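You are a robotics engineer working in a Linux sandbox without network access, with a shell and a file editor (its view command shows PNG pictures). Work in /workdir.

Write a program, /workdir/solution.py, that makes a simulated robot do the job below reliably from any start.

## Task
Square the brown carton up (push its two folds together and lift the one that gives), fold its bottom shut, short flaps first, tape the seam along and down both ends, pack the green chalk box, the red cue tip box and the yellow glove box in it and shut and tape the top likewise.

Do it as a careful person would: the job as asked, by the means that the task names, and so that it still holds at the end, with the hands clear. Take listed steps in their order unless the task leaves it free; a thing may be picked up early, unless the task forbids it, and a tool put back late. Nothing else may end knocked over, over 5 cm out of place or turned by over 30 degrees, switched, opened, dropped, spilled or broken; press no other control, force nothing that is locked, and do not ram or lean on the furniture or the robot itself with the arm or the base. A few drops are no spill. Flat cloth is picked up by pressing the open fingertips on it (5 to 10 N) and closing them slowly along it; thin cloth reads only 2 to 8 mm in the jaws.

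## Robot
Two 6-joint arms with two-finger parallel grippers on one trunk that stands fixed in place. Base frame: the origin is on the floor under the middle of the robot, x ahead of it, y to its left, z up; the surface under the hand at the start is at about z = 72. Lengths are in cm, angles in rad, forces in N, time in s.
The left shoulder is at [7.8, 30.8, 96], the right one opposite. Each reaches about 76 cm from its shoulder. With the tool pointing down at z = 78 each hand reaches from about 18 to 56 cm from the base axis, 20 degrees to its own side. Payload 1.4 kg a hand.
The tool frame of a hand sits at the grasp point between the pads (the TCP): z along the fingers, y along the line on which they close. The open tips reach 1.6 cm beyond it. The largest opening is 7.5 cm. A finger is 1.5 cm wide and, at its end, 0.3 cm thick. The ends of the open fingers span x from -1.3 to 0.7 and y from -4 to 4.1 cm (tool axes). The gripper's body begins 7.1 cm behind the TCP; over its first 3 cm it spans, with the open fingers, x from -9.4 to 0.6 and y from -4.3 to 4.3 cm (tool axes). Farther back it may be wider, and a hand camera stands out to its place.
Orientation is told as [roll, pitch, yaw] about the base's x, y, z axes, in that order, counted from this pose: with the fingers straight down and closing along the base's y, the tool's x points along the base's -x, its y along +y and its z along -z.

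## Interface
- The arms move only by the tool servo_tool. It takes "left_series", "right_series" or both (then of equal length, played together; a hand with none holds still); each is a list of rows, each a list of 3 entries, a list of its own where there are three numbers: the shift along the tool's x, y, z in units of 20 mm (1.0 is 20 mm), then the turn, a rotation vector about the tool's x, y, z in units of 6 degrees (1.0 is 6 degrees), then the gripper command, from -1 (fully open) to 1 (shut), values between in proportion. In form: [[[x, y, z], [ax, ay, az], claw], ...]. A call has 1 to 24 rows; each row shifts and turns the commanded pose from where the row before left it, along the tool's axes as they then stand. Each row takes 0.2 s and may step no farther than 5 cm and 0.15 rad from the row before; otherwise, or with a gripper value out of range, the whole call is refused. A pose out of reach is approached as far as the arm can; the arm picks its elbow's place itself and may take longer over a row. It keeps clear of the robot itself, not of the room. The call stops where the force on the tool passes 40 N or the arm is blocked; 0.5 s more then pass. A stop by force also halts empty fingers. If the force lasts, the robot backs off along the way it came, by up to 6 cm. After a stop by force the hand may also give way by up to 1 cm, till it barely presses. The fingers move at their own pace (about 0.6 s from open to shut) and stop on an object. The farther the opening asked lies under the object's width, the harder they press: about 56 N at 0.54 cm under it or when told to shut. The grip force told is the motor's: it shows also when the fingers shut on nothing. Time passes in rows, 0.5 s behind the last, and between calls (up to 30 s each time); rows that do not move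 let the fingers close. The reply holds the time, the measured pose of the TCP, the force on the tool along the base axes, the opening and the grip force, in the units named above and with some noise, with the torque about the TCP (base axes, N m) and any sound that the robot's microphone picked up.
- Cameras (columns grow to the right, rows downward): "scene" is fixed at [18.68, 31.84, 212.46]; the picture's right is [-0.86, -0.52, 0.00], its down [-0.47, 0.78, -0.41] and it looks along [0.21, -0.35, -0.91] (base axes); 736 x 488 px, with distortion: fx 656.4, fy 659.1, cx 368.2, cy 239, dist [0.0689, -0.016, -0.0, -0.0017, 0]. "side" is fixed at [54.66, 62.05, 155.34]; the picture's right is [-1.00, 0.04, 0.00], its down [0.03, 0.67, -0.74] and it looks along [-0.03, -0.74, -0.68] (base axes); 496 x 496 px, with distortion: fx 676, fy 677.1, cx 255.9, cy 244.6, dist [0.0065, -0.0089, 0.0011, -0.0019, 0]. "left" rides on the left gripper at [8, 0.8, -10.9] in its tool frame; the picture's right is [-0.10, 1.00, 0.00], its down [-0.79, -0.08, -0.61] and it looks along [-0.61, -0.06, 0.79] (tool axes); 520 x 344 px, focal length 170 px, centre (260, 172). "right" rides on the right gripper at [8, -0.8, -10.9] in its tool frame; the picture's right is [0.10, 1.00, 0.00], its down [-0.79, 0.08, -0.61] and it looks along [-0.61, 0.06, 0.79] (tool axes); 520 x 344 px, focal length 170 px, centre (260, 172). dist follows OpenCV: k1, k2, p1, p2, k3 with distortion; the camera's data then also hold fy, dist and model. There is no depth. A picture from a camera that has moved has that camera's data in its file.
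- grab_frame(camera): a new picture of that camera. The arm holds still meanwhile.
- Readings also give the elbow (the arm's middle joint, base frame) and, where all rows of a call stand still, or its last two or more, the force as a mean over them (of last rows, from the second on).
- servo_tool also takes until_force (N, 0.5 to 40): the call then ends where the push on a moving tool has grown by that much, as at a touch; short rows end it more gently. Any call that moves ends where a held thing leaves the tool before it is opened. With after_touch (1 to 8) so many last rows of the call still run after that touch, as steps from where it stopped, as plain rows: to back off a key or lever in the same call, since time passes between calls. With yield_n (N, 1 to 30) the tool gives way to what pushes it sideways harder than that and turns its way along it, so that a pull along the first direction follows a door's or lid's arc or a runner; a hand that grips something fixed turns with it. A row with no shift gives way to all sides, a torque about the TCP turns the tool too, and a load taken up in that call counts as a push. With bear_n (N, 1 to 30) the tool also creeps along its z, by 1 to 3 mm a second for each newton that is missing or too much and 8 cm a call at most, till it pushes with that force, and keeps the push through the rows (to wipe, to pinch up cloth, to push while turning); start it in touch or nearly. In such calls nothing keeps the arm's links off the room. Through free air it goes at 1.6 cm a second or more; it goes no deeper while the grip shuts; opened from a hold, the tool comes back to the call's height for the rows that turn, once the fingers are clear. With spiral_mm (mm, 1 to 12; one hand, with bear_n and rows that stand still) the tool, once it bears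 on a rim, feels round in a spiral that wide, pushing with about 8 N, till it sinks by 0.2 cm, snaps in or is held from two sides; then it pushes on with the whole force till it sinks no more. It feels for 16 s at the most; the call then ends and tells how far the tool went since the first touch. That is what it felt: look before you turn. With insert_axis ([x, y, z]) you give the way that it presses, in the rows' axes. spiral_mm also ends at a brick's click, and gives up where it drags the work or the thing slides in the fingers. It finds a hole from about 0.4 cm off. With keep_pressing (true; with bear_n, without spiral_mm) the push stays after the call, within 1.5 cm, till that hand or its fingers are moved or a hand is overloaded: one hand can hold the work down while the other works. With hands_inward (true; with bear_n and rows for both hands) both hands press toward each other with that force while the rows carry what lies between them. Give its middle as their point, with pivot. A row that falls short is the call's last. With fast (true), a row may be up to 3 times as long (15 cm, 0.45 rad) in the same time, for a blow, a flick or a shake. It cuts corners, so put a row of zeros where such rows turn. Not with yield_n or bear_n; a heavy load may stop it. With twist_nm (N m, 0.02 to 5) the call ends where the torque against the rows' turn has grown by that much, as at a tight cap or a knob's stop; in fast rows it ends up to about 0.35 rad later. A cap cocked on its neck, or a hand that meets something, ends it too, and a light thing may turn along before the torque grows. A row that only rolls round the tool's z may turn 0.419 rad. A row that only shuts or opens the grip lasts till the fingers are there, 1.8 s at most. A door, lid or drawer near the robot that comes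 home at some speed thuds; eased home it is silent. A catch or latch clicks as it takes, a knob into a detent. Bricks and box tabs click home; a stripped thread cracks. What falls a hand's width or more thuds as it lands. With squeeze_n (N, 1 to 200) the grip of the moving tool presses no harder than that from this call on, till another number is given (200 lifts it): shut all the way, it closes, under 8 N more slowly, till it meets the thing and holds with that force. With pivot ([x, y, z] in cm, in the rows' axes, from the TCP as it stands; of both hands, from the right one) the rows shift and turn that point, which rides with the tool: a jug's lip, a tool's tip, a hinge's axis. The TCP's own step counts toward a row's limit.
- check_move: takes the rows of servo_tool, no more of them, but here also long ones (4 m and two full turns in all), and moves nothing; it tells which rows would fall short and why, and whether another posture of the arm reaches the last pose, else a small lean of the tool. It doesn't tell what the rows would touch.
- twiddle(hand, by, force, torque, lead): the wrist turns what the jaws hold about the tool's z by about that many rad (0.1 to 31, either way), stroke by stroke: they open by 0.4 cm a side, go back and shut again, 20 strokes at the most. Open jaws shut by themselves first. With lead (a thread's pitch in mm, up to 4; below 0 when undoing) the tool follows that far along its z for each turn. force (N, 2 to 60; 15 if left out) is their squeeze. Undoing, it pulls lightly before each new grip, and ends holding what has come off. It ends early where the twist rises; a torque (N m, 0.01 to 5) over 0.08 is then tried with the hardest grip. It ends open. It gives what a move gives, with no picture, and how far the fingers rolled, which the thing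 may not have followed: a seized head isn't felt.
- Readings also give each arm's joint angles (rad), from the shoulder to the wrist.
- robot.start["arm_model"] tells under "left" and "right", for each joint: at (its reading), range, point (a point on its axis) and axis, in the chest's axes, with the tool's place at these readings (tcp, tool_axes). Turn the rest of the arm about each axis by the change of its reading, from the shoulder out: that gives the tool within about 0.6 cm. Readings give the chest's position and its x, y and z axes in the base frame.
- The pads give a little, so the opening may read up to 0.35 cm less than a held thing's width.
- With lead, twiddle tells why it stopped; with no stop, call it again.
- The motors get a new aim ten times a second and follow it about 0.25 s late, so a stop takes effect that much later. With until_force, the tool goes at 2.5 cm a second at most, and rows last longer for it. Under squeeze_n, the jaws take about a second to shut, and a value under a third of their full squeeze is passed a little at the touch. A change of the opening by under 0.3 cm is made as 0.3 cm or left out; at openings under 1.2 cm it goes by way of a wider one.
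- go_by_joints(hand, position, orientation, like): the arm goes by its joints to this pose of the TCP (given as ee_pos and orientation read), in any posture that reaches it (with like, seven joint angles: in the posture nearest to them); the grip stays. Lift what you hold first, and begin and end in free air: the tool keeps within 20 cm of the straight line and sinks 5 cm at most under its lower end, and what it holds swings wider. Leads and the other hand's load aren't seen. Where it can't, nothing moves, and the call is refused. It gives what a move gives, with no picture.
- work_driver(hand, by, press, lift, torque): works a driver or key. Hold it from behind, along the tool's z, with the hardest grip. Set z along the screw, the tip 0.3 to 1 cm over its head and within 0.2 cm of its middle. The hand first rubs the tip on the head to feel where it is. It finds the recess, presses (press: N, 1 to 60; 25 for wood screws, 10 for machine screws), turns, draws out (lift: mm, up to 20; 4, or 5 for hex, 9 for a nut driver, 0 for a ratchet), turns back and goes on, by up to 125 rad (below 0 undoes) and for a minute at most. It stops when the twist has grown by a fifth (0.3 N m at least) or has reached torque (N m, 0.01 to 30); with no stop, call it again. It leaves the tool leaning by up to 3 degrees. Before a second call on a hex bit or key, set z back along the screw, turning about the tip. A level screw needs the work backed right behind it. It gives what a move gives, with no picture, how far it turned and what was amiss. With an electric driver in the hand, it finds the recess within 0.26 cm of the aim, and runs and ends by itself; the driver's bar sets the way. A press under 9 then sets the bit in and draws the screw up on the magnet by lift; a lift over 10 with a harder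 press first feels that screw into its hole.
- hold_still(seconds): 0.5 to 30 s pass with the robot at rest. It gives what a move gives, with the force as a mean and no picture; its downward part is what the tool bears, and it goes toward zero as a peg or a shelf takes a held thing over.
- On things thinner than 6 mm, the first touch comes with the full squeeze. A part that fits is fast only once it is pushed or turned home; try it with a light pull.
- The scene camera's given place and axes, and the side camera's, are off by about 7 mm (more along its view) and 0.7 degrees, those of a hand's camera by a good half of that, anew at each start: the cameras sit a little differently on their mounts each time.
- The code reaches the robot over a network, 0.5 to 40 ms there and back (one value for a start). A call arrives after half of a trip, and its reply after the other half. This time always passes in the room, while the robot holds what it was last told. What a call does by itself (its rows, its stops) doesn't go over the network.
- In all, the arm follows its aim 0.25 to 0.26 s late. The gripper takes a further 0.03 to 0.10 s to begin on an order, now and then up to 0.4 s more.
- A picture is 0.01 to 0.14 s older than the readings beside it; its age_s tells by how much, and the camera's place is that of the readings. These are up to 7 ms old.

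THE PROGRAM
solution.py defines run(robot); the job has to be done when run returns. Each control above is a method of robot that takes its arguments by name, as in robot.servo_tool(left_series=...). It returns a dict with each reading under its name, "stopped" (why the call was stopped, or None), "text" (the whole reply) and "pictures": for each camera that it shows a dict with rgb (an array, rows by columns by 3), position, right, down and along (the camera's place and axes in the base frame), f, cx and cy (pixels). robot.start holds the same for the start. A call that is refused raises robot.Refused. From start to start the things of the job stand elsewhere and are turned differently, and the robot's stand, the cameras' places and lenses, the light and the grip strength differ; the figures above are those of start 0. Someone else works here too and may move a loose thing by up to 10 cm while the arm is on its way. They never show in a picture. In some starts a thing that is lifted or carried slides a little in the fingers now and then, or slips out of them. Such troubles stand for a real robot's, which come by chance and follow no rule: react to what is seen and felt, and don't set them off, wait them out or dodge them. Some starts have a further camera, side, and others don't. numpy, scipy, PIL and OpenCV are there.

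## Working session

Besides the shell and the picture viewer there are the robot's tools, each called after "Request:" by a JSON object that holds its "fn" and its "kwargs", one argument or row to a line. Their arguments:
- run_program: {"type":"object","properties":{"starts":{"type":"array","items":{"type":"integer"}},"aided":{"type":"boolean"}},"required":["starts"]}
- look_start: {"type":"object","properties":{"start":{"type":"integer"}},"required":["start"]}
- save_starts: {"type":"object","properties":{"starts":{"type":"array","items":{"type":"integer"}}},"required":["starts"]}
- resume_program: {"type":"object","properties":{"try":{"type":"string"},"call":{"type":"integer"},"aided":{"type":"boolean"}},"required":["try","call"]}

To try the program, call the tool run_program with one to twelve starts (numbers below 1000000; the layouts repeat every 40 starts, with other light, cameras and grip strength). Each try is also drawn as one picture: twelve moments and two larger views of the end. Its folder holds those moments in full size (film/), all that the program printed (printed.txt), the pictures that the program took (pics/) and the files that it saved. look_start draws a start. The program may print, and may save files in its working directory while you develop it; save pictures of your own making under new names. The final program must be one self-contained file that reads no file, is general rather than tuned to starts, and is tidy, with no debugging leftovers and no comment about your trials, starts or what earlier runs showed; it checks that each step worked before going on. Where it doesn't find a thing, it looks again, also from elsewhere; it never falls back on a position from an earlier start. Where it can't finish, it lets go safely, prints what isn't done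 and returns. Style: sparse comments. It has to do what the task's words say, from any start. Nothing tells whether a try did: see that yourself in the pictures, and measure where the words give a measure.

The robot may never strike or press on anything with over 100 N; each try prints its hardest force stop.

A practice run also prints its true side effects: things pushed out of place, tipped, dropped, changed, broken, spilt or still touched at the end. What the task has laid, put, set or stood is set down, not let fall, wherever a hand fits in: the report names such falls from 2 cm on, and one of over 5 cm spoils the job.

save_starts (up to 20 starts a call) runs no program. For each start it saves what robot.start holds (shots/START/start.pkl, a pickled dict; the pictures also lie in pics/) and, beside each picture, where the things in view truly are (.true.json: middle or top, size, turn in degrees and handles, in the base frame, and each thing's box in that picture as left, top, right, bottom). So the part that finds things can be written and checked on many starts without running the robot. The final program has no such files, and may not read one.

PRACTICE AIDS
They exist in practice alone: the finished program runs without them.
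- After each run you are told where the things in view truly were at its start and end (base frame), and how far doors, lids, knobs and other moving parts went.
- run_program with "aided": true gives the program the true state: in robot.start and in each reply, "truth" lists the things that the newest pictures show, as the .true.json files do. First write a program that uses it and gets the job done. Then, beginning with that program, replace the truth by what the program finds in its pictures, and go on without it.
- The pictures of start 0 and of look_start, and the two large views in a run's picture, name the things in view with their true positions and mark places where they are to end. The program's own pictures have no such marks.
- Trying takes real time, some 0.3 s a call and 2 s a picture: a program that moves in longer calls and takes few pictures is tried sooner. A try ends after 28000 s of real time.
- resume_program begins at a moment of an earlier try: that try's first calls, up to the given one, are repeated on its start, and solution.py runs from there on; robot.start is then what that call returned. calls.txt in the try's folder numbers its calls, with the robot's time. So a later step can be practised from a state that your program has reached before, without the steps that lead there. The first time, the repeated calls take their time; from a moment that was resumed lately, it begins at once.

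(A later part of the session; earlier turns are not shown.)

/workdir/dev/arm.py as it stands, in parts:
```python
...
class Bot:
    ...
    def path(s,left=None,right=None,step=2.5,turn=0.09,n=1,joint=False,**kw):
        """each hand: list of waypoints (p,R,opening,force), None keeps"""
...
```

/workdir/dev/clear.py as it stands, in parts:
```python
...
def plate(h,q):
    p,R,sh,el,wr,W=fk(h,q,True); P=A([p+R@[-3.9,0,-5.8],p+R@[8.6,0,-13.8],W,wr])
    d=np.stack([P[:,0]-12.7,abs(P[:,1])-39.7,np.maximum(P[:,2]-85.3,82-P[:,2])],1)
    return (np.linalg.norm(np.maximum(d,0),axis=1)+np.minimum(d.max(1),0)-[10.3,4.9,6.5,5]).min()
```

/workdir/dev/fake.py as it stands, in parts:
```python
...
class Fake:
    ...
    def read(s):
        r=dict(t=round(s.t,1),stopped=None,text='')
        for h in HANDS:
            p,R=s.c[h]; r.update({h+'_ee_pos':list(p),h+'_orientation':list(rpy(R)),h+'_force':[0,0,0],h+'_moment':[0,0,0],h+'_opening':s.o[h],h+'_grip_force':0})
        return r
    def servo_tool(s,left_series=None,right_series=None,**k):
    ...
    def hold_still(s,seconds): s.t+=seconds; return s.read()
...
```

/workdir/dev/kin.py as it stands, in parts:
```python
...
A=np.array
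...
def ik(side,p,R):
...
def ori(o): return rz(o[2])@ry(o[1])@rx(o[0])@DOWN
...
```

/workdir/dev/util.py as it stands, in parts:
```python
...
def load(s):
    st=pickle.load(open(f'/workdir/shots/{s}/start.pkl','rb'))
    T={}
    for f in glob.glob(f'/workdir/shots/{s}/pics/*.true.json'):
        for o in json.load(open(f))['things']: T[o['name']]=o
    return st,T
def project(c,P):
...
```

```bash
cd /workdir; cat runs/*/printed.txt | grep -E '^(STOP|SHORT)' | cut -c1-260 | sed 's/[0-9]\+\(\.[0-9]\+\)\?/N/g' | sort | uniq -c | sort -rn | head -20; python3 - <<'E'
import pickle,glob
d=pickle.load(open(sorted(glob.glob('/workdir/runs/069_start2/*_side.pkl'))[2],'rb'))
print({k:(v if k not in('arm_model','truth') else '..') for k,v in d['read'].items()})
d=pickle.load(open(sorted(glob.glob('/workdir/runs/069_start2/*_left.pkl'))[0],'rb')); print({k:v for k,v in d['pic'].items() if k!='rgb'})
import sys; sys.path.insert(0,'/workdir/dev')
from kin import *
r=d['read']; print(ik('left',A(r['left_ee_pos']),ori(r['left_orientation'])),r['left_joint angles'],ik('right',A(r['right_ee_pos']),ori(r['right_orientation'])),r['right_joint angles'])
E
grep -l go_by_joints runs/*/solution.py; tail -5 runs/069_start2/calls.txt | cut -c1-200; du -sh runs state; df -h . | tail -1
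```

```text
      3 STOP stopped in row N (right hand): the arm was blocked; the commanded pose is now the measured one
      2 STOP stopped in row N (right hand): the force on the tool passed its limit at N N (the readings are from after the stop); the commanded pose is now the measured one
      2 STOP stopped in row N (left hand): the held thing left the tool; the commanded pose is now the measured one
      1 STOP stopped in row N (right hand): the arm was blocked (hand on something outside); the commanded pose is now the measured one
      1 STOP stopped in row N (left hand): the force on the tool passed its limit at N N (the readings are from after the stop); the commanded pose is now the measured one
      1 SHORT left  row N (row N: the arm would meet the robot's body; short by N cm and N rad)
{'stopped': None, 'text': "t: 848.4\nleft_ee_pos: [35.91, -2.92, 84.21]\nleft_orientation: [-0.122, -0.906, -0.475]\nleft_force: [0.9, 0.4, 17.4]\nleft_moment: [0.04, -0.04, -0.01]\nleft_opening: 5.0\nleft_grip_force: 0.0\nleft_joint angles: [0.883, 0.351, 0.0, 2.272, -0.379, 1.77, 0.253]\nleft_elbow: [12.98, 21.4, 120.8]\nright_ee_pos: [46.89, -7.49, 103.55]\nright_orientation: [-1.527, -1.389, 2.505]\nright_force: [6.5, 0.0, 1.4]\nright_moment: [0.07, -0.01, 0.08]\nright_opening: 2.16\nright_grip_force: 59.5\nright_joint angles: [0.29, 0.077, 0.0, 2.334, -0.829, 0.885, -0.187]\nright_elbow: [9.91, -28.79, 122.29]\nright joints allow a turn about the tool's z of: [2.269, -1.745]\nchest position: [-0.02, -0.01, 95.99]\nchest axes: [[1.0, 0.0, 0.0002], [0.0, 1.0, 0.0], [-0.0002, 0.0, 1.0]]\nheard: rip", 't': 848.4, 'left_ee_pos': [35.91, -2.92, 84.21], 'left_orientation': [-0.122, -0.906, -0.475], 'left_force': [0.9, 0.4, 17.4], 'left_mean force': [0.2, 0.01, 14.73], 'left_moment':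 [0.04, -0.04, -0.01], 'left_opening': 5.0, 'left_grip_force': 0.0, 'left_joint angles': [0.883, 0.351, 0.0, 2.272, -0.379, 1.77, 0.253], 'left_elbow': [12.98, 21.4, 120.8], 'right_ee_pos': [46.89, -7.49, 103.55], 'right_orientation': [-1.527, -1.389, 2.505], 'right_force': [6.5, 0.0, 1.4], 'right_mean force': [0.16, -0.7, -0.67], 'right_moment': [0.07, -0.01, 0.08], 'right_opening': 2.16, 'right_grip_force': 59.5, 'right_joint angles': [0.29, 0.077, 0.0, 2.334, -0.829, 0.885, -0.187], 'right_elbow': [9.91, -28.79, 122.29], "right joints allow a turn about the tool's z of": [2.269, -1.745], 'chest position': [-0.02, -0.01, 95.99], 'chest axes': [[1.0, 0.0, 0.0002], [0.0, 1.0, 0.0], [-0.0002, 0.0, 1.0]], 'truth': '..', 'arm_model': '..', "left joints allow a turn about the tool's z of": [2.443, 0.0], 'heard': 'rip'}
{'position': array([44.48, 17.44, 94.96]), 'right': array([ 0.4659,  0.5755, -0.6721]), 'down': array([0.7748, 0.1016, 0.6241]), 'along': array([ 0.4275, -0.8114, -0.3985]), 'f': 170.5, 'cx': 260.0, 'cy': 172.0, 'age_s': 0.02}
(array([ 0.26339326,  1.19045595,  0.478383  ,  1.36739317,  0.77596448,
       -0.14910175]), np.float64(0.07311040050350641)) [0.264, 1.192, 0.0, 0.475, 1.368, 0.775, -0.148] (array([ 0.81152199, -0.34048121,  2.36846469, -0.44593243,  1.39203503,
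       -0.30760327]), np.float64(0.6855353134158055)) [0.812, -0.342, 0.0, 2.368, -0.445, 1.393, -0.307]
563 913.5 s grab_frame
564 919.1 s servo_tool
565 919.9 s servo_tool
566 919.9 s grab_frame
567 920.6 s servo_tool
1.1G	runs
7.9M	state
/dev/vda        252G  2.6G   79G   4% /
```

```bash
cd /workdir; cat > /tmp/a.py <<'E'
import sys; sys.path.insert(0,'/workdir/dev')
from util import *
ims=[]
for s in (0,5,13,22,31,38):
    st,T=load(s); c=st['pictures']['scene']
    row=[]
    for n in ('green chalk box','red cue tip box','yellow glove box','red tape gun'):
        o=T.get(n)
        if not o: row.append(np.zeros((200,200,3),np.uint8)); continue
        u,v=project(c,o['centre']); r=40 if 'box' in n else 100
        M=np.float32([[100/r,0,100-u*100/r],[0,100/r,100-v*100/r]]); row.append(cv2.warpAffine(c['rgb'][...,::-1].copy(),M,(200,200),flags=cv2.INTER_CUBIC))
    ims.append(np.vstack(row))
a=np.hstack(ims)
b=np.hstack([cv2.resize(load(s)[0]['pictures'][h]['rgb'][...,::-1],(400,265)) for s,h in ((0,'right'),(18,'left'),(34,'right'))])
cv2.imwrite('v/a.jpg',np.vstack([a,b]),[1,92])
E
python3 /tmp/a.py
```

```text
(no output)
```

View /workdir/v/a.jpg

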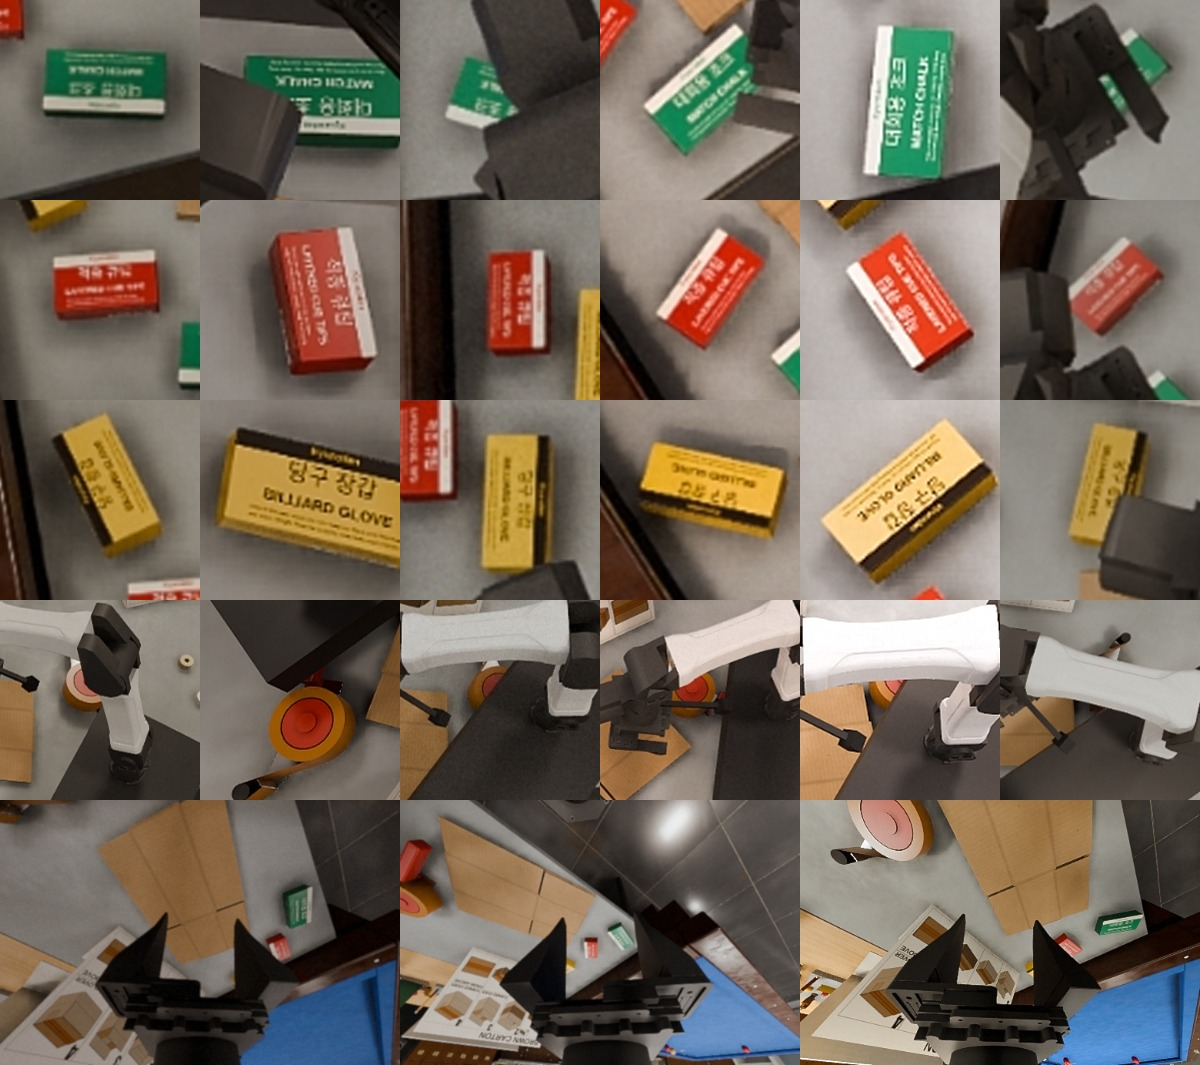

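```bash
mkdir -p /workdir/src; cd /workdir; cat > src/a_geo.py <<'E'
"""Square up a flat carton, tape its bottom, pack three boxes in it and tape its top."""
from collections import namedtuple

import cv2
import numpy as np
from numpy.linalg import norm
from scipy.optimize import minimize
from scipy.sparse import coo_matrix
from scipy.sparse.csgraph import connected_components, dijkstra
from scipy.spatial.transform import Rotation

DEG = np.pi / 180
X, Y, Z = np.eye(3)
TABLE = 72.0
HANDS = ('left', 'right')
OTHER = {'left': 'right', 'right': 'left'}


class Trouble(Exception):
    """A step has not worked."""


# ---------------------------------------------------------------- geometry

def vec(*values):
    return np.array(values, float)


def unit(v):
    return v / norm(v, axis=-1, keepdims=True)


def wrap(angle, period=360):
    return (angle + period / 2) % period - period / 2


def heading(degrees):
    return np.cos(degrees * DEG) * X + np.sin(degrees * DEG) * Y


def bearing(v):
    return np.arctan2(v[1], v[0]) / DEG


def spin(axis, angle):
    i, j = (axis + 1) % 3, (axis + 2) % 3
    M = np.zeros(np.shape(angle) + (3, 3))
    M[..., axis, axis] = 1
    M[..., i, i] = M[..., j, j] = np.cos(angle)
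    M[..., j, i] = np.sin(angle)
    M[..., i, j] = -np.sin(angle)
    return M


def turn(axis, degrees):
    return Rotation.from_rotvec(axis * degrees * DEG).as_matrix()


def rotvec(R):
    return Rotation.from_matrix(R).as_rotvec()


def frame(z, x=None, y=None):
    z = unit(z)
    y = unit(np.cross(z, np.cross(y, z) if x is None else x))
    return np.column_stack([np.cross(y, z), y, z])


def cone(axis, leans, rolls=16):
    """Tool orientations whose z leans from the axis by the given angles, in all directions and rolls."""
    base, found = frame(axis, x=vec(1, .01, .02)), []
    for lean in leans:
        for way in np.linspace(0, 360, max(1, round(24 * np.sin(lean * DEG))), endpoint=False):
            found.append(base @ turn(heading(way), lean) @ spin(2, np.arange(rolls) * 2 * np.pi / rolls))
    return np.concatenate(found)


def place(P, R, points):
    return P[..., None, :] + points @ np.swapaxes(R, -1, -2)


def block(middle, a, b, c):
    """A box given by its middle and three half edges."""
    return np.array([middle, a, b, c], float)


SIGNS = np.array([[1, i, j, k] for i in (-1, 1) for j in (-1, 1) for k in (-1, 1)], float)


def distance(points, blocks):
    """From each point to the nearest block; below zero inside one."""
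    flat = points.reshape(-1, 3).T.astype(np.float32)
    best = np.full(flat.shape[1], 99, np.float32)
    for b in np.asarray(blocks, np.float32):
        half = norm(b[1:], axis=1, keepdims=True)
        d = abs(b[1:] / half @ (flat - b[0][:, None])) - half
        best = np.minimum(best, np.sqrt((np.maximum(d, 0) ** 2).sum(0)) + np.minimum(d.max(0), 0))
    return best.reshape(points.shape[:-1])


# ---------------------------------------------------------------- the arms' model

SIDE = {'left': -1, 'right': 1}
BASE = {h: vec(6, -30 * SIDE[h], 96) for h in HANDS}
LOW = vec(-2.583, -1.536, .035, -1.536, .035, -2.059)
HIGH = vec(3.019, 2.059, 3.054, 1.536, 3.107, 2.059)
STIFFNESS = vec(80, 80, 80, 10, 10, 10)
FRICTION = vec(.42, .9, .65, .7, .6, .6) * DEG
FRICTION_LOADED = vec(.4, 1., 1.2, 1.3, 1.2, 1.3) * DEG
UPPER, FORE, WRIST, TOOL = 26.4, vec(24.5, 0, 6), 7.4, vec(4.4, 0, 16.63)
AHEAD = spin(1, np.pi / 2)
TIP = vec(-.1, 0, 1.6)
PLATE = block(vec(-7.3, 0, 83.65), 20 * X, 39.7 * Y, 1.65 * Z)
TOP = block(vec(0, 0, TABLE - 50), 300 * X, 300 * Y, 50 * Z)

# Balls (x, y, z, radius) round the robot's parts.
HAND_BALLS = vec([0, 0, 0, 1.2], [-1.5, 0, -3.5, 2.5], [-2, 2, -8, 2.6], [-2, -2, -8, 2.6], [-7, 2, -8, 2.6],
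                 [-7, -2, -8, 2.6], [-4.4, 0, -12.5, 3.2], [8, 0, -10.9, 2.6], [4, 0, -10, 2.6])
FORE_BALLS = vec([0, 0, 0, 5.5], [3.5, 0, 3.5, 4.6], [10, 0, 5.5, 4.6], [15, 0, 6.5, 4], [19.5, 0, 7, 4],
                 [24.5, 0, 6, 5.5])
WRIST_BALLS = vec([3.7, 0, 4.4, 3.9], [7.7, 0, 6.8, 3.7], [7, 0, -.3, 3.4])
UPPER_BALLS = vec([0, 0, -8, 4], [0, 0, -15, 4])
GUARD_BALLS = vec([-3.9, 0, -5.8, 10.3], [8.6, 0, -13.8, 4.9], [-4.4, 0, -16.63, 6.5])
BODY_BALLS = vec(*([x, y, -8.6, 1.6] for x in (-7.9, -4.4, -.9) for y in (-2.8, 0, 2.8)), [-4.4, 0, -12.5, 3.3],
                 [8, .6, -11.2, 1.8], [8, -.6, -11.2, 1.8], [5.3, 0, -11.2, 1], [2.6, 0, -11.2, 1])
FINGER_BALLS = vec([.3, .15, 1.3, .3], [-.7, .15, 1.3, .3], [.2, .3, -.4, .4], [0, .45, -2.2, .55], [0, .55, -4, .65],
                   [0, .65, -5.8, .75], [-1.9, .3, 0, .4], [-3.2, .4, -1.4, .5], [-4.5, .45, -2.7, .55],
                   [-6.5, .55, -3.6, .65], [-8.7, .6, -4.6, .7], [-8.7, .65, -6.3, .75])
NOTHING = np.zeros((0, 4))

Chain = namedtuple('Chain', 'P R turret upper fore wrist shoulder elbow bend cuff')


def chain(h, Q):
    g, q = SIDE[h], np.moveaxis(Q, -1, 0)
    turret, pitch = spin(2, g * q[0]), q[1] + q[2] - np.pi / 2
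    upper, fore, wrist = (turret @ spin(1, a) for a in (q[1], pitch, pitch + q[3]))
    shoulder = BASE[h] + 2 * turret[..., 0]
    elbow = shoulder + UPPER * upper[..., 2]
    bend = elbow + fore @ FORE
    cuff = bend + WRIST * wrist[..., 0]
    R = wrist @ spin(2, -g * (q[4] - np.pi / 2)) @ spin(0, g * q[5]) @ AHEAD
    return Chain(cuff + R @ TOOL, R, turret, upper, fore, wrist, shoulder, elbow, bend, cuff)


def joints(h, P, R):
    """Inverse kinematics: the joint angles, and the margin (rad) to their limits and to full stretch."""
    g, fore = SIDE[h], norm(FORE)
    W = P - R @ TOOL - BASE[h]
    swing = np.arctan2(W[..., 1], W[..., 0])
    N = spin(2, -swing) @ R @ AHEAD.T
    yaw, roll = np.arcsin(np.clip(N[..., 1, 0], -1, 1)), np.arctan2(-N[..., 1, 2], N[..., 1, 1])
    pitch = (np.arctan2(-N[..., 2, 0], N[..., 0, 0]) + 2) % (2 * np.pi) - 2
    r, z = np.hypot(W[..., 0], W[..., 1]) - 2 - WRIST * np.cos(pitch), W[..., 2] + WRIST * np.sin(pitch)
    span = np.hypot(r, z)
    knee = np.arccos(np.clip((span ** 2 - UPPER ** 2 - fore ** 2) / (2 * UPPER * fore), -1, 1))
    lift = np.arctan2(r, z) - np.arctan2(fore * np.sin(knee), UPPER + fore * np.cos(knee))
    knee = knee + np.arctan2(FORE[2], FORE[0])
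    Q = np.stack([g * swing, lift, knee, pitch - lift - knee + np.pi / 2, np.pi / 2 - g * yaw, g * roll], -1)
    return Q, np.minimum(np.minimum(Q - LOW, HIGH - Q).min(-1), (UPPER + fore - span) / 8)


def spring(h, c, force, moment=0):
    """How far the soft joints must be led ahead for the tool to exert a force and a moment about the TCP."""
    y = c.turret[..., 1]
    axes = np.stack([SIDE[h] * c.turret[..., 2], y, y, y, -SIDE[h] * c.wrist[..., 2], SIDE[h] * c.R[..., 2]], -2)
    arms = c.P[..., None, :] - np.stack([BASE[h] + 0 * c.P, c.shoulder, c.elbow, c.bend, c.cuff, c.cuff], -2)
    torques = np.cross(arms / 100, force[..., None, :]) + (moment + 0 * force)[..., None, :]
    return (axes * torques).sum(-1) / STIFFNESS


def balls(P, R, local):
    centres = place(P, R, local[:, :3])
    return np.concatenate([centres, np.broadcast_to(local[:, 3:], centres.shape[:-1] + (1,))], -1)


def links(c):
    return np.concatenate([balls(c.elbow, c.fore, FORE_BALLS), balls(c.bend, c.wrist, WRIST_BALLS),
                           balls(c.elbow, c.upper, UPPER_BALLS)], -2)


def hull(c, held=NOTHING):
    return np.concatenate([balls(c.P, c.R, np.vstack([HAND_BALLS, held])), links(c)], -2)


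def skin(c, opening, held=NOTHING):
    finger = FINGER_BALLS + [0, opening / 2, 0, 0]
    return balls(c.P, c.R, np.vstack([finger, finger * [1, -1, 1, 1], BODY_BALLS, held]))


def room(B, blocks):
    return (distance(B[..., :3], blocks) - B[..., 3]).min(-1)


def apart(A, B):
    gaps = norm(A[..., :, None, :3] - B[..., None, :, :3], axis=-1) - A[..., :, None, 3] - B[..., None, :, 3]
    return gaps.min((-1, -2))


def guard(c):
    """The room left before the robot refuses to come nearer to its own plate."""
    return np.minimum(room(balls(c.P, c.R, GUARD_BALLS), [PLATE]), distance(c.bend, [PLATE]) - 5)


def tcp(point, R, push=None):
    """The TCP that puts the fingertips at a point; with a push, the corner of them that leads."""
    if push is None:
        return point - R @ TIP
    lead = np.clip(4 * unit(push) @ R, -1, 1) * [.75, .3, 0]
    return point - (R @ (lead + TIP)[..., None])[..., 0]


Stage = namedtuple('Stage', 'P R blocks opening force held', defaults=(0, 0 * Z, NOTHING))
Options = namedtuple('Options', 'index score hulls')


def rate(h, stages, cost=0, keep=60):
    """Rank candidate hand poses (the first axis of each stage) by the least room they leave, in cm."""
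    n = max(len(s.P) if s.P.ndim > 1 else 1 for s in stages)
    index, score, cost = np.arange(n), np.full(n, 3.), cost + np.zeros(n)
    found = [joints(h, np.broadcast_to(s.P, (n, 3)), np.broadcast_to(s.R, (n, 3, 3))) for s in stages]
    score = np.minimum(score, 10 * np.min([margin for _, margin in found], 0))

    def prune(most):
        order = np.argsort(cost[index] - score)[:most]
        order = order[score[order] > min(0, score.max() - .5)]
        return index[order], score[order]

    led = []
    index, score = prune(n)
    for s, (Q, _) in zip(stages, found):
        led.append(Q.copy())
        c = chain(h, Q[index])
        if s.force.any():
            led[-1][index] += spring(h, c, s.force)
            score = np.minimum(score, 10 * np.minimum(led[-1][index] - LOW, HIGH - led[-1][index]).min(-1) + .5)
            score = np.minimum(score, guard(chain(h, led[-1][index])) + .5)
        score = np.minimum(score, guard(c))
    for s, (Q, _) in zip(stages, found):
        index, score = prune(1500)
        c = chain(h, Q[index])
        score = np.minimum(score, np.minimum(room(links(c), s.blocks), 3 * room(skin(c, s.opening, s.held), s.blocks)))
    index, score = prune(keep)
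    return Options(index, score - cost[index], [hull(chain(h, Q[index]), s.held) for s, Q in zip(stages, led)])


def pair(first, second, together):
    """The best two options, given which of their stages happen together."""
    gap = np.min([apart(first.hulls[i][:, None], second.hulls[j][None]) for i, j in together], 0)
    a, b = first.score[:, None], second.score[None]
    score = np.minimum(gap - 1, np.minimum(a, b))
    i, j = np.unravel_index((score + .1 * (a + b) + .03 * np.minimum(gap, 8)).argmax(), score.shape)
    return first.index[i], second.index[j], score[i, j]


E
cat > src/b_arm.py <<'E'
# ---------------------------------------------------------------- motion

Way = namedtuple('Way', 'p R opening force at', defaults=(None,) * 5)
Load = namedtuple('Load', 'weight centre balls')
EMPTY = Load(0, 0 * Z, NOTHING)


class Arms:
    """Moves the hands in true coordinates, allowing for joint offsets, friction, loads and pushes."""

    def __init__(self, robot):
        self.robot, self.read, self.heard = robot, dict(robot.start), []
        self.offset = {h: np.zeros(6) for h in HANDS}
        self.rise = {h: 0. for h in HANDS}
        self.load = {h: EMPTY for h in HANDS}
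        self.opening = {h: self.read[h + '_opening'] for h in HANDS}
        self.sent, self.aim, self.drag, self.wrench, self.unsure = {}, {}, {}, {}, {}
        for h in HANDS:
            self.reset(h)

    def angles(self, h):
        return np.delete(self.read[h + '_joint angles'], 2)

    def reset(self, h):
        self.sent[h], self.aim[h] = self.angles(h), self.angles(h) + self.offset[h]
        self.drag[h], self.wrench[h], self.unsure[h] = np.zeros(6), np.zeros(6), True

    def correct(self, h, offset):
        self.aim[h] = self.aim[h] + offset - self.offset[h]
        self.offset[h] = offset

    def tool(self, h, q):
        c = chain(h, q)
        return c.P + self.rise[h] * Z, c.R

    def pose(self, h):
        return self.tool(h, self.angles(h) + self.offset[h])

    def goal(self, h):
        return self.tool(h, self.aim[h])

    def solve(self, h, p, R):
        return joints(h, p - self.rise[h] * Z, R)

    def hull(self, h):
        return hull(chain(h, self.angles(h) + self.offset[h]), self.load[h].balls)

    def width(self, h):
        return self.read[h + '_opening']

    def note(self, reply):
        self.read.update({k: v for k, v in reply.items() if k != 'pictures'})
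        self.heard += [sound.strip() for sound in str(reply.get('heard') or '').split(',') if sound]

    def wait(self, seconds):
        self.note(self.robot.hold_still(seconds=seconds))

    def lead(self, h, Q, wrenches):
        """The joint commands under which the arm comes to the true angles Q and exerts the wrenches."""
        c, load, drags = chain(h, Q), self.load[h], []
        for step in np.diff(np.vstack([self.aim[h], Q]), axis=0):
            drags.append(np.clip((drags[-1] if drags else self.drag[h]) + step / (.3 * DEG), -1, 1))
        weight = load.weight * Z
        free = Q - self.offset[h] + (FRICTION_LOADED if load.weight > 2 else FRICTION) * drags
        free += spring(h, c, weight + 0 * c.P, np.cross(c.R @ load.centre / 100, weight))
        tries = free + np.linspace(1, 0, 11)[:, None, None] * spring(h, c, wrenches[:, :3], wrenches[:, 3:])
        tries = np.clip(tries, LOW + .01, HIGH - .01)
        allowed = guard(chain(h, tries)) > 0
        allowed[-1] = True
        return tries[allowed.argmax(0), np.arange(len(Q))], drags[-1]

    def play(self, tracks, **options):
        """Run tracks of (true joint angles, opening, wrench), one a hand."""
        tracks = {h: [np.array(column) for column in zip(*track)] for h, track in tracks.items()}
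        led, needs = {}, []
        for h, (Q, _, wrenches) in tracks.items():
            commands, self.drag[h] = self.lead(h, Q, wrenches)
            led[h] = np.vstack([self.sent[h], commands])
            c = chain(h, led[h])
            needs += [norm(np.diff(c.P, axis=0), axis=1) / 4.7,
                      norm(rotvec(np.swapaxes(c.R[:-1], 1, 2) @ c.R[1:]), axis=1) / .14]
        parts = np.maximum(np.ceil(np.max(needs, 0)), 1).astype(int)
        steps = [(i, (k + 1) / n) for i, n in enumerate(parts) for k in range(n)]
        for first in range(0, len(steps), 24):
            batch, rows = steps[first:first + 24], {}
            for h, (Q, openings, wrenches) in tracks.items():
                sent = np.array([self.sent[h]] + [led[h][i] * (1 - u) + led[h][i + 1] * u for i, u in batch])
                c, end = chain(h, sent), batch[-1][0]
                back = np.swapaxes(c.R[:-1], 1, 2)
                shifts = (back @ np.diff(c.P, axis=0)[..., None])[..., 0] / 2
                turns = rotvec(back @ c.R[1:]) / (6 * DEG)
                rows[h + '_series'] = [[s.tolist(), t.tolist(), float(np.clip(1 - openings[i] / 3.75, -1, 1))]
                                       for s, t, (i, _) in zip(shifts, turns, batch)]
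                self.sent[h], self.aim[h] = sent[-1], Q[end]
                self.opening[h], self.wrench[h] = openings[end], wrenches[end]
            reply = self.robot.servo_tool(**rows, **options)
            self.note(reply)
            for h in tracks:
                self.unsure[h] |= any(h in key and 'out of reach' in key for key in reply)
            if reply['stopped']:
                for h in tracks:
                    self.reset(h)
                if 'left the tool' not in reply['stopped'] or any(self.load[h].weight for h in tracks):
                    raise Trouble(reply['stopped'])
                done = batch[min(int(reply['stopped'].split()[3]), len(batch)) - 1][0]
                return self.play({h: list(zip(*track))[done:] for h, track in tracks.items()}, **options)

    def move(self, step=2.5, swing=.09, rows=1, squeeze=None, **hands):
        """Lead hands in straight lines through ways; what a way leaves out stays as it is."""
        hands = {h: [ways] if isinstance(ways, Way) else ways for h, ways in hands.items()}
        now = {h: (*self.goal(h), self.opening[h], self.wrench[h]) for h in hands}
        tracks = {h: [] for h in hands}
        for i in range(max(map(len, hands.values()))):
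            then, count = {}, rows
            for h, ways in hands.items():
                way = ways[i] if i < len(ways) else Way()
                p, R, opening = (old if new is None else new for old, new in zip(now[h], way[:3]))
                wrench = now[h][3]
                if way.force is not None:
                    wrench = np.r_[way.force, np.cross(0 * Z if way.at is None else way.at - p, way.force) / 100]
                then[h] = p, R, opening, wrench
                count = max(count, norm(p - now[h][0]) / step, norm(rotvec(now[h][1].T @ R)) / swing,
                            norm((wrench - now[h][3])[:3]) / 1.5, norm((wrench - now[h][3])[3:]) / .3)
            count = int(np.ceil(count - 1e-6))
            u = np.arange(1, count + 1)[:, None] / count
            for h in hands:
                (p0, R0, _, w0), (p1, R1, opening, w1) = now[h], then[h]
                Q = self.solve(h, p0 + (p1 - p0) * u, R0 @ Rotation.from_rotvec(rotvec(R0.T @ R1) * u).as_matrix())[0]
                if norm(chain(h, Q[-1]).P - p1) > 3 or np.maximum(LOW - Q, Q - HIGH).max() > .15:
                    raise Trouble(f'the {h} hand cannot reach')
                tracks[h] += [(np.clip(q, LOW, HIGH), opening, w0 + (w1 - w0) * k) for q, k in zip(Q, u)]
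            now = then
        self.play(tracks, **({} if squeeze is None else {'squeeze_n': squeeze}))

    def grip(self, h, opening, squeeze=200):
        self.move(rows=4 if opening else 7, squeeze=squeeze, **{h: Way(opening=opening)})

    def glide(self, **routes):
        """Follow routes of joint angles through free air; hands given together arrive together."""
        fine, count = {}, 1
        for h, route in routes.items():
            points = np.vstack([self.aim[h]] + list(route))
            Q = np.vstack([np.linspace(a, b, 20) for a, b in zip(points, points[1:])])
            c = chain(h, Q)
            pace = np.max([norm(np.diff(c.P, axis=0), axis=1) / 3.6, abs(np.diff(Q, axis=0)).max(1) / .11,
                           norm(rotvec(np.swapaxes(c.R[:-1], 1, 2) @ c.R[1:]), axis=1) / .11], 0)
            fine[h] = Q, np.r_[0, np.cumsum(pace + 1e-9)] * (1.25 if self.load[h].weight else 1)
            count = max(count, int(np.ceil(fine[h][1][-1])))
        u = np.r_[np.arange(1, count) / count, 1 - .35 / count, 1]
        self.play({h: [(q, self.opening[h], np.zeros(6)) for q in np.transpose([np.interp(u * t[-1], t, j) for j in Q.T])]
                   for h, (Q, t) in fine.items()})
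        for h in routes:
            if self.unsure[h] and not self.load[h].weight:
                self.sent[h], self.unsure[h] = self.angles(h) + FRICTION * self.drag[h], False
                self.play({h: [(self.aim[h], self.opening[h], np.zeros(6))]})

    def route(self, h, goal, blocks, other, opening):
        """Joint angles that lead to the goal, and by how much they lack the room that is wanted."""
        rng, start, held, weights = np.random.default_rng(0), self.aim[h], self.load[h].balls, vec(1.5, 1.5, 1.2, .8, .8, .4)
        blocks = list(blocks) + [TOP]

        def clear(Q):
            c = chain(h, Q)
            body = np.concatenate([skin(c, opening, held), links(c)], -2)
            return np.stack([room(body, blocks), np.minimum(guard(c), room(body, [PLATE])) + 1,
                             apart(hull(c, held), other) - .5], -1)

        ends = clear(np.array([start, goal])) - .3

        def lack(Q):
            eased = [e + 5 * norm((Q - q) * weights, axis=-1)[..., None] for e, q in zip(ends, (start, goal))]
            return np.maximum(np.minimum(3, np.minimum(*eased)) - clear(Q), 0).max(-1)

        nodes = []
        for q, far in ((start, goal), (goal, start)):
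            c, size = chain(h, q), rng.uniform(.2, 1, (120, 1))
            shifts = size * (5 * rng.normal(size=(120, 3)) + 7 * Z - rng.uniform(0, 12, (120, 1)) * c.R[:, 2])
            near = joints(h, c.P + shifts, np.broadcast_to(c.R, (120, 3, 3)))[0]
            nodes.append(near + (far - q) * rng.uniform(0, .6, (120, 6)) * (rng.random((120, 1)) < .5))
        between = start + (goal - start) * rng.random((160, 6)) + rng.normal(size=(160, 6)) * [.25, .2, .3, .3, .25, .2]
        nodes = np.clip(np.vstack(nodes + [between - rng.random((160, 1)) * [0, .5, .2, 0, 0, 0]]), LOW + .08, HIGH - .08)
        nodes = np.vstack([start, goal, nodes[np.argsort(lack(nodes) + .01 * rng.random(len(nodes)))[:130]]])
        length = norm((nodes[:, None] - nodes) * weights, axis=-1)
        cost, known, best = length + .1, {}, (np.inf, None, None)
        for _ in range(120):
            before, path = dijkstra(cost, indices=1, return_predecessors=True)[1], [0]
            while path[-1] != 1:
                path.append(before[path[-1]])
            edges = list(zip(path, path[1:]))
            fresh = [e for e in edges if e not in known]
            for i, j in fresh:
                known[i, j] = known[j, i] = lack(np.linspace(nodes[i], nodes[j], int(length[i, j] * 16) + 3)).max()
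                cost[i, j] = cost[j, i] = length[i, j] + .1 + 4 * known[i, j]
            total = sum(cost[e] for e in edges)
            if total < best[0]:
                best = total, nodes[path[1:]], max(known[e] for e in edges)
            if not fresh:
                break
        return best[1:]

    def travel(self, h, goal, blocks, opening=None):
        """Go through free air to a way, or to joint angles."""
        if isinstance(goal, Way):
            opening, (goal, margin) = goal.opening, self.solve(h, goal.p, goal.R)
            if margin < -.03:
                raise Trouble(f'the {h} hand cannot reach')
        opening = self.opening[h] if opening is None else opening
        route, lack = self.route(h, np.clip(goal, LOW, HIGH), blocks, self.hull(OTHER[h]), max(opening, self.width(h)))
        if lack > 2.2:
            raise Trouble(f'no free way for the {h} hand')
        self.opening[h] = opening
        self.glide(**{h: route})


E
cat > /tmp/a.py <<'E'
import sys,time
exec(open('src/a_geo.py').read()+open('src/b_arm.py').read())
sys.path.insert(0,'dev'); import kin
q=vec(.3,.4,1.5,.7,1.2,.5)
for h in HANDS:
    c=chain(h,q); p,R=kin.fk(h,q); print(abs(c.P-p).max(),abs(c.R-R).max(),abs(joints(h,p,R)[0]-q).max(),abs(spring(h,c,vec(1,2,3),vec(.1,.2,.3))-kin.jac(h,q).T@vec(1,2,3,.1,.2,.3)/STIFFNESS).max())
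# calibration postures
rng=np.random.default_rng(1); np.set_printoptions(precision=2,suppress=True,linewidth=150)
for h in HANDS:
    Q=rng.uniform([-.6,-.6,.3,-.9,.7,-1.9],[1.1,1.,2.6,1.45,2.45,1.9],(400000,6)); c=chain(h,Q)
    cam=c.P+c.R@vec(8,0,-10.9); d=unit(vec(46,-15,74)-cam); loc=(d[:,None]@c.R)[:,0]
    S=skin(c,0); low=(S[...,2]-S[...,3]).min(1); H=hull(c); side=(-SIDE[h]*(H[...,1]+4)-H[...,3]).min(1)
    ok=(loc@unit(vec(-.25,0,1))>np.cos(17*DEG))&(low>101)&(low<105)&(side>2)&(guard(c)>3)&(norm(vec(46,-15,74)-cam,axis=1)<56)
    print(h,ok.sum()); Q=Q[ok]; F=np.c_[Q*[1,1,1,1,1.3,.7],cam[ok]/20]; pick=[np.argmin(norm(F-F.mean(0),axis=1))]
    for k in range(8): pick.append(norm(F[:,None]-F[pick],axis=-1).min(1).argmax())
    for it in range(1):
        lab=norm(F[:,None]-F[pick],axis=-1).argmin(1); pick=[np.argmin(norm(F-(F[lab==k].mean(0)*.35+.65*F[pick[k]]),axis=1)) for k in range(9)]
    for i in sorted(pick,key=lambda i:Q[i,5]): print('  ',Q[i].round(2).tolist(),cam[ok][i],c.R[ok][i][:,2])
E
python3 /tmp/a.py
```

```text
0.0 5.551115123125783e-17 2.220446049250313e-16 2.9961401015569933e-07
0.0 5.551115123125783e-17 2.220446049250313e-16 2.5172881525786783e-07
left 430
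   [0.21, -0.35, 2.18, 0.69, 0.85, -1.83] [ 38.58  28.24 106.3 ] [ 0.29 -0.74 -0.61]
   [0.74, -0.03, 1.65, 1.06, 1.61, -1.8] [ 39.56  16.17 116.96] [ 0.35 -0.27 -0.9 ]
   [1.1, -0.55, 2.46, 0.4, 2.14, -1.68] [ 26.39  19.7  113.19] [ 0.76 -0.31 -0.57]
   [0.31, 0.71, 0.62, 1.42, 0.96, -1.59] [ 54.93  21.53 110.05] [ 0.12 -0.64 -0.76]
   [0.51, 0.72, 0.58, 1.35, 1.24, -0.08] [ 37.46  11.26 110.84] [ 0.23 -0.5  -0.84]
   [0.4, -0.05, 1.74, 0.76, 1.26, 0.23] [ 26.41  16.54 108.43] [ 0.44 -0.52 -0.73]
   [1.04, -0.6, 2.5, 0.19, 1.72, 1.39] [  8.52   3.61 106.27] [ 0.56 -0.66 -0.49]
   [0.33, -0.47, 2.37, 0.36, 1.07, 1.66] [ 21.37  10.49 114.1 ] [ 0.49 -0.67 -0.56]
   [0.12, 0.48, 1.13, 1.41, 0.8, 1.74] [ 45.43  12.24 121.81] [-0.   -0.7  -0.71]
right 581
   [0.13, 0.43, 1.09, 1.36, 1.5, -1.88] [ 51.46 -35.77 114.77] [ 0.25  0.1  -0.96]
   [0.71, -0.46, 2.12, 0.91, 1.95, -1.86] [ 31.76 -25.23 118.35] [ 0.62  0.04 -0.78]
   [-0.57, -0.5, 2.1, 1.19, 0.88, -1.77] [ 22.38 -47.28 106.84] [ 0.57  0.39 -0.73]
   [1.05, -0.56, 2.17, 0.99, 2.1, -0.2] [ 14.32 -25.61 107.63] [ 0.66  0.13 -0.74]
   [0.19, -0.09, 1.63, 1.09, 1.33, -0.15] [ 25.44 -26.63 111.32] [ 0.42  0.33 -0.85]
   [0.26, -0.32, 1.95, 1.08, 1.29, 1.53] [ 23.7  -11.34 116.7 ] [ 0.31  0.37 -0.88]
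   [0.95, -0.4, 1.98, 1.4, 2.12, 1.71] [ 12.17  -8.68 107.84] [ 0.51 -0.2  -0.84]
   [-0.56, -0.05, 1.85, 1.32, 0.7, 1.82] [ 36.96 -35.08 120.95] [ 0.42  0.64 -0.65]
   [0.1, 0.23, 1.27, 1.41, 1.56, 1.88] [ 43.31 -14.15 117.45] [ 0.22  0.03 -0.97]
```

```bash
cd /workdir; cat > /tmp/a.py <<'E'
import sys,time,itertools
exec(open('src/a_geo.py').read()+open('src/b_arm.py').read())
np.set_printoptions(precision=2,suppress=True,linewidth=150)
def info(h,q):
    q=vec(*q); c=chain(h,q); S=skin(c,7.5); cam=c.P+c.R@vec(8,0,-10.9); d=c.R@unit(vec(-.25,0,1)); hit=cam+d*(cam[2]-74)/-d[2]
    print(h,q,'cam',cam,'hit',hit[:2],'low %.1f'%(S[:,2]-S[:,3]).min(),'W',c.cuff,'tip',c.P)
for q in ([0,-.3,1.9,.85,.9,0],[-.1,-.35,1.9,.9,.85,.3],[-.1,-.35,1.9,.9,.85,-.3],[0,.1,1.4,1.2,1.2,-.4]): info('left',q)
for q in ([-.4,-.3,1.85,.95,.8,0],[-.4,-.3,1.85,.95,.8,.4],[-.5,-.35,1.85,1.05,.75,-.3],[-.6,-.2,1.7,1.5,1.6,1.5],[-.5,.05,1.45,1.5,1.6,-1.5],[-.9,-.4,1.9,1.4,1.3,0]): info('right',q)
E
python3 /tmp/a.py
```

```text
left [ 0.   -0.3   1.9   0.85  0.9   0.  ] cam [ 22.89  26.44 109.44] hit [ 78.15 -23.19] low 104.8 W [ 29.58  30.   120.8 ] tip [ 34.5   19.66 107.96]
left [-0.1  -0.35  1.9   0.9   0.85  0.3 ] cam [ 20.7   24.91 112.6 ] hit [ 83.19 -19.37] low 106.1 W [ 27.93  32.2  121.61] tip [ 33.28  20.72 109.96]
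left [-0.1  -0.35  1.9   0.9   0.85 -0.3 ] cam [ 23.22  30.69 108.87] hit [ 86.03 -27.51] low 106.2 W [ 27.93  32.2  121.61] tip [ 34.18  22.78 108.64]
left [ 0.   0.1  1.4  1.2  1.2 -0.4] cam [ 30.52  32.42 112.  ] hit [62.07  8.25] low 104.9 W [ 37.81  30.   123.3 ] tip [ 41.04  25.57 106.99]
right [-0.4  -0.3   1.85  0.95  0.8   0.  ] cam [ 21.85 -32.37 111.09] hit [96.12  2.23] low 106.2 W [ 27.18 -38.96 121.8 ] tip [ 35.02 -29.69 109.61]
right [-0.4  -0.3   1.85  0.95  0.8   0.4 ] cam [ 22.07 -28.7  114.37] hit [91.66 -2.19] low 106.7 W [ 27.18 -38.96 121.8 ] tip [ 35.1  -28.39 110.77]
right [-0.5  -0.35  1.85  1.05  0.75 -0.3 ] cam [ 19.91 -35.67 110.3 ] hit [100.06   3.98] low 107.0 W [ 24.51 -40.11 122.38] tip [ 32.87 -31.82 109.83]
right [-0.6 -0.2  1.7  1.5  1.6  1.5] cam [ 30.88 -32.25 116.11] hit [ 29.71 -45.95] low 103.5 W [ 24.   -42.32 122.27] tip [ 27.9  -40.26 105.64]
right [-0.5   0.05  1.45  1.5   1.6  -1.5 ] cam [ 24.8  -54.55 117.32] hit [ 35.5  -49.47] low 104.2 W [ 30.9  -43.61 122.76] tip [ 30.34 -48.85 106.39]
right [-0.9 -0.4  1.9  1.4  1.3  0. ] cam [ 11.42 -34.36 112.52] hit [ 33.58 -43.35] low 101.6 W [ 16.88 -43.71 120.85] tip [ 20.09 -40.6  104.24]
```

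```bash
cd /workdir; cat >> /tmp/a.py <<'E'
print()
def view(h,cam,at,roll=0):
    cam,at=vec(*cam),vec(*at,74); R=frame(at-cam,x=-Z+.3*unit(BASE[h]-cam))@spin(2,roll*DEG)@spin(1,14*DEG); q,m=joints(h,cam-R@vec(8,0,-10.9),R); info(h,q.round(2)); print('   m',m,guard(chain(h,q)))
view('left',(27,28,109),(48,-2));view('left',(27,28,109),(48,-2),30);view('left',(27,28,109),(48,-2),-30);view('left',(34,28,110),(58,10))
view('right',(22,-38,109),(44,-10));view('right',(22,-38,109),(44,-10),30);view('right',(24,-42,109),(44,-10),-20)
E
python3 /tmp/a.py | tail -14
```

```text
left [ 0.23 -0.06  1.69  1.11  1.16 -0.46] cam [ 26.89  27.94 108.88] hit [47.29 -1.92] low 101.6 W [ 33.38  23.59 120.08] tip [ 34.84  18.27 103.79]
   m 0.42995676955383244 24.07895431518555
left [ 0.44 -0.26  1.88  0.97  1.37 -0.75] cam [ 27.1   27.96 109.03] hit [48.48 -2.09] low 101.5 W [ 27.58  19.84 120.  ] tip [ 32.95  16.89 103.92]
   m 0.5610221716149013 21.24037094116211
left [ 0.03  0.08  1.61  1.18  0.98 -0.19] cam [ 26.98  28.12 109.12] hit [48.5  -2.08] low 100.0 W [ 37.12  29.07 118.23] tip [ 36.53  20.51 103.32]
   m 0.3575034439349354 24.07675895690918
left [ 0.15  0.28  1.3   1.18  1.33 -0.3 ] cam [ 34.02  27.98 109.89] hit [57.65 10.26] low 101.4 W [ 42.19  24.53 120.28] tip [ 43.99  21.52 103.44]
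   m 0.35716564868701095 28.661622619628908
right [-0.19 -0.17  1.78  1.32  1.05 -0.8 ] cam [ 22.1  -38.05 108.82] hit [ 43.79 -10.25] low 101.3 W [ 29.38 -34.5  119.82] tip [ 30.78 -29.13 103.54]
   m 0.21114927051534305 21.46127815246582
right [-0.37  0.04  1.66  1.43  0.93 -0.55] cam [ 21.9  -38.06 109.18] hit [ 44.37 -10.01] low 99.6 W [ 32.3  -40.2  117.77] tip [ 31.89 -31.36 103.02]
   m 0.11074865798613254 21.57476348876953
right [-0.25 -0.23  1.8   1.37  1.03 -1.25] cam [ 23.93 -41.94 108.94] hit [ 43.53 -10.18] low 102.4 W [ 27.28 -35.43 120.47] tip [ 30.37 -31.08 104.12]
   m 0.16872778987304038 21.033629608154296
```

```bash
cd /workdir; cat > dev/build.py <<'E'
"""build.py [tail.py]: join src/*.py (and a dev tail) into solution.py"""
import sys,glob
open('/workdir/solution.py','w').write(''.join(open(f).read() for f in sorted(glob.glob('/workdir/src/[a-z]_*.py'))+sys.argv[1:]).rstrip()+'\n')
E
cat > dev/cap.py <<'E'
import pickle
np.set_printoptions(precision=2,suppress=True,linewidth=170)
TOUR={'left':[[.21,-.35,2.18,.69,.85,-1.83],[.31,.71,.62,1.42,.96,-1.59],[.74,-.03,1.65,1.06,1.61,-1.8],[1.1,-.55,2.46,.4,2.14,-1.68],[.4,-.05,1.74,.76,1.26,.23],[.51,.72,.58,1.35,1.24,-.08],[.12,.48,1.13,1.41,.8,1.74],[.33,-.47,2.37,.36,1.07,1.66],[1.04,-.6,2.5,.19,1.72,1.39],[.15,.28,1.3,1.18,1.33,-.3],[.05,0,1.65,1.15,1,-.2]],
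'right':[[.19,-.09,1.63,1.09,1.33,-.15],[1.05,-.56,2.17,.99,2.1,-.2],[.95,-.4,1.98,1.4,2.12,1.71],[.1,.23,1.27,1.41,1.56,1.88],[-.56,-.05,1.85,1.32,.7,1.82],[-.6,-.2,1.7,1.5,1.6,1.5],[-.5,.05,1.45,1.5,1.6,-1.5],[.13,.43,1.09,1.36,1.5,-1.88],[.71,-.46,2.12,.91,1.95,-1.86],[-.57,-.5,2.1,1.19,.88,-1.77],[-.35,-.1,1.72,1.35,.95,-.7]]}
def run(robot):
    a=Arms(robot); T={}; shots=[]; touches=[]
    def note(r):
        t=r.get('truth') or []
        for o in (t['things'] if isinstance(t,dict) else t): T[o['name']]=o
    def shot(cam,tag):
        r=robot.grab_frame(camera=cam); note(r); shots.append(dict(cam=cam,tag=tag,pic=dict(r['pictures'][cam]),read={k:v for k,v in a.read.items() if k not in('pictures','arm_model','truth')},drag=dict(a.drag)))
    note(robot.start)
    a.move(**{h:Way(a.goal(h)[0]*[1,1,0]+103.5*Z+3*unit((BASE[h]-a.goal(h)[0])*[1,1,0])) for h in HANDS})
    a.glide(**{h:[vec(*TOUR[h][-1])] for h in HANDS})
    high=[block(vec(70,0,85),55*X,150*Y,13*Z)]
    for h in HANDS:
        for q in TOUR[h]:
            a.travel(h,vec(*q),high); shot(h,'tour')
    shot('scene','tour')
    if 'brown carton' in T: y=T['brown carton']['yaw']; e=heading(y); c=vec(*T['brown carton']['centre'])
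    else: w=T['brown carton back wall']; e=unit((vec(*w['pivot'])-w['centre'])*[1,1,0]); c=vec(*w['centre'])-15*e
    c[2]=72; t=np.cross(Z,e); mid=c+7.5*e; B=[block(mid,18.5*e,12.6*t,1.3*Z)]
    for n,o in T.items():
        if 'size' in o and 'centre' in o and not n.startswith('brown'):
            d=heading(o['yaw']); s=vec(*o['size'])/2+.7; B.append(block(vec(*o['centre']),s[0]*d,s[1]*np.cross(Z,d),s[2]*Z))
    rng=np.random.default_rng(0)
    try:
      for h in HANDS:
        for k in range(4):
            C=cone(-Z,(0,15) if k==0 else (30,40,50)); tips=mid+rng.uniform(-10,10,(len(C),3))*[1,1,0]+Z*rng.uniform(9,16,(len(C),1)); P=tcp(tips,C)
            loc=(unit(mid-(P+C@vec(8,0,-10.9)))[:,None]@C)[:,0]@unit(vec(-.25,0,1))
            o=rate(h,[Stage(P,C,B+[TOP],7.5)],cost=rng.random(len(C))*.5+5*(loc<np.cos(25*DEG))); i=o.index[0]
            a.travel(h,Way(P[i],C[i]),B); shot(h,'low')
        for k in range(2):
            C=cone(-Z,(0,15) if k==0 else (40,)); s=rng.uniform(-1,1,(len(C),1)); tips=mid+(-21*e+10*s*t if h=='left' else 16*t+15*s*e) ; tips=np.where(distance(tips,B)[:,None]>2,tips,0); P=tcp(tips,C,-Z)
            o=rate(h,[Stage(P+1.5*Z,C,B+[TOP])],cost=rng.random(len(C))*.5); i=o.index[0]
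            if o.score[0]<.5: continue
            a.travel(h,Way(P[i]+4*Z,C[i],0),B); a.move(**{h:Way(P[i]+1.6*Z)},step=1); a.move(**{h:Way(P[i]-.6*Z,force=-4*Z)},step=.3)
            touches.append((h,a.angles(h),a.read[h+'_force'])); shot(h,'touch'); a.move(**{h:[Way(P[i]+Z,force=0*Z),Way(P[i]+4*Z)]},step=1)
        a.travel(h,vec(*TOUR[h][-1]),B,7.5)
    except Trouble as e: print('TROUBLE',e)
    pickle.dump(dict(shots=shots,truth=T,touches=touches,start={k:v for k,v in robot.start.items()}),open('cap.pkl','wb')); print(len(shots),[np.round(t[2]) for t in touches])
E
cat > dev/fake2.py <<'E'
"""kinematic stand-in for the robot"""
import sys,pickle,glob,json,numpy as np,os,runpy,time
sys.path.insert(0,'/workdir/dev')
from util import load
class Fake:
    class Refused(Exception): pass
    def __init__(s,G,start):
        s.G=G; st,T=load(start); s.start=dict(st,truth=list(T.values())); s.t=0; s.calls=0; s.pics=0
        s.c={h:G['chain'](h,np.delete(st[h+'_joint angles'],2))[:2] for h in G['HANDS']}; s.o={h:7.5 for h in s.c}; s.q={h:G['joints'](h,*s.c[h])[0] for h in s.c}; s.warn=[]
    def read(s):
        r=dict(t=round(s.t,1),stopped=None,text='')
        for h in s.c: r.update({h+'_joint angles':np.insert(s.q[h],2,0),h+'_force':[0,0,0],h+'_moment':[0,0,0],h+'_opening':s.o[h],h+'_grip_force':0})
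        return r
    def servo_tool(s,left_series=None,right_series=None,**k):
        G=s.G; S={h:v for h,v in (('left',left_series),('right',right_series)) if v}; worst={}; s.calls+=1
        assert len({len(v) for v in S.values()})==1
        for i in range(len(next(iter(S.values())))):
            for h,v in S.items():
                d,a,c=map(np.array,v[i]); p,R=s.c[h]
                if np.linalg.norm(d)*2>5 or np.linalg.norm(a)*6*np.pi/180>.15: raise ValueError(('row too long',h,i,d,a))
                s.c[h]=(p+R@d*2,R@G['Rotation'].from_rotvec(a*6*np.pi/180).as_matrix()); s.o[h]=float((1-c)*3.75); s.q[h],m=G['joints'](h,*s.c[h])
                if m<-.01: worst[h+' limit']=round(min(worst.get(h+' limit',9),float(m)),2)
            C={h:G['chain'](h,s.q[h]) for h in s.c}; s.t+=.2
            for n,x in [('arm-arm',G['apart'](*[G['hull'](c) for c in C.values()]))]+[(h+' plate',G['guard'](C[h])+.5) for h in S]:
                if x<.4: worst[n]=round(min(worst.get(n,9),float(x)),1)
        if worst: s.warn.append((round(s.t),worst)); print('   !!',round(s.t,1),worst)
        s.t+=.5; return s.read()
    def hold_still(s,seconds): s.t+=seconds; return s.read()
    def grab_frame(s,camera): s.pics+=1; return {'pictures':{camera:{}}}
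if __name__=='__main__':
    os.chdir('/tmp'); G=runpy.run_path('/workdir/solution.py')
    for n in sys.argv[1:]:
        f=Fake(G,int(n)); t=time.time(); G['run'](f); print('start',n,'ok t=%.0f calls %d pics %d cpu %.0f'%(f.t,f.calls,f.pics,time.time()-t))
E
python3 dev/build.py dev/cap.py; python3 dev/fake2.py 0 3 5 13 14 22 31 38
```

```text
TROUBLE the left hand cannot reach
23 []
start 0 ok t=78 calls 27 pics 23 cpu 1
33 [array([0, 0, 0]), array([0, 0, 0])]
start 3 ok t=133 calls 46 pics 33 cpu 1
33 [array([0, 0, 0]), array([0, 0, 0])]
start 5 ok t=131 calls 47 pics 33 cpu 1
35 [array([0, 0, 0]), array([0, 0, 0]), array([0, 0, 0]), array([0, 0, 0])]
start 13 ok t=145 calls 54 pics 35 cpu 1
33 [array([0, 0, 0]), array([0, 0, 0])]
start 14 ok t=133 calls 46 pics 33 cpu 1
34 [array([0, 0, 0]), array([0, 0, 0]), array([0, 0, 0])]
start 22 ok t=138 calls 50 pics 34 cpu 1
35 [array([0, 0, 0]), array([0, 0, 0]), array([0, 0, 0]), array([0, 0, 0])]
start 31 ok t=145 calls 53 pics 35 cpu 1
35 [array([0, 0, 0]), array([0, 0, 0]), array([0, 0, 0]), array([0, 0, 0])]
start 38 ok t=145 calls 53 pics 35 cpu 1
```

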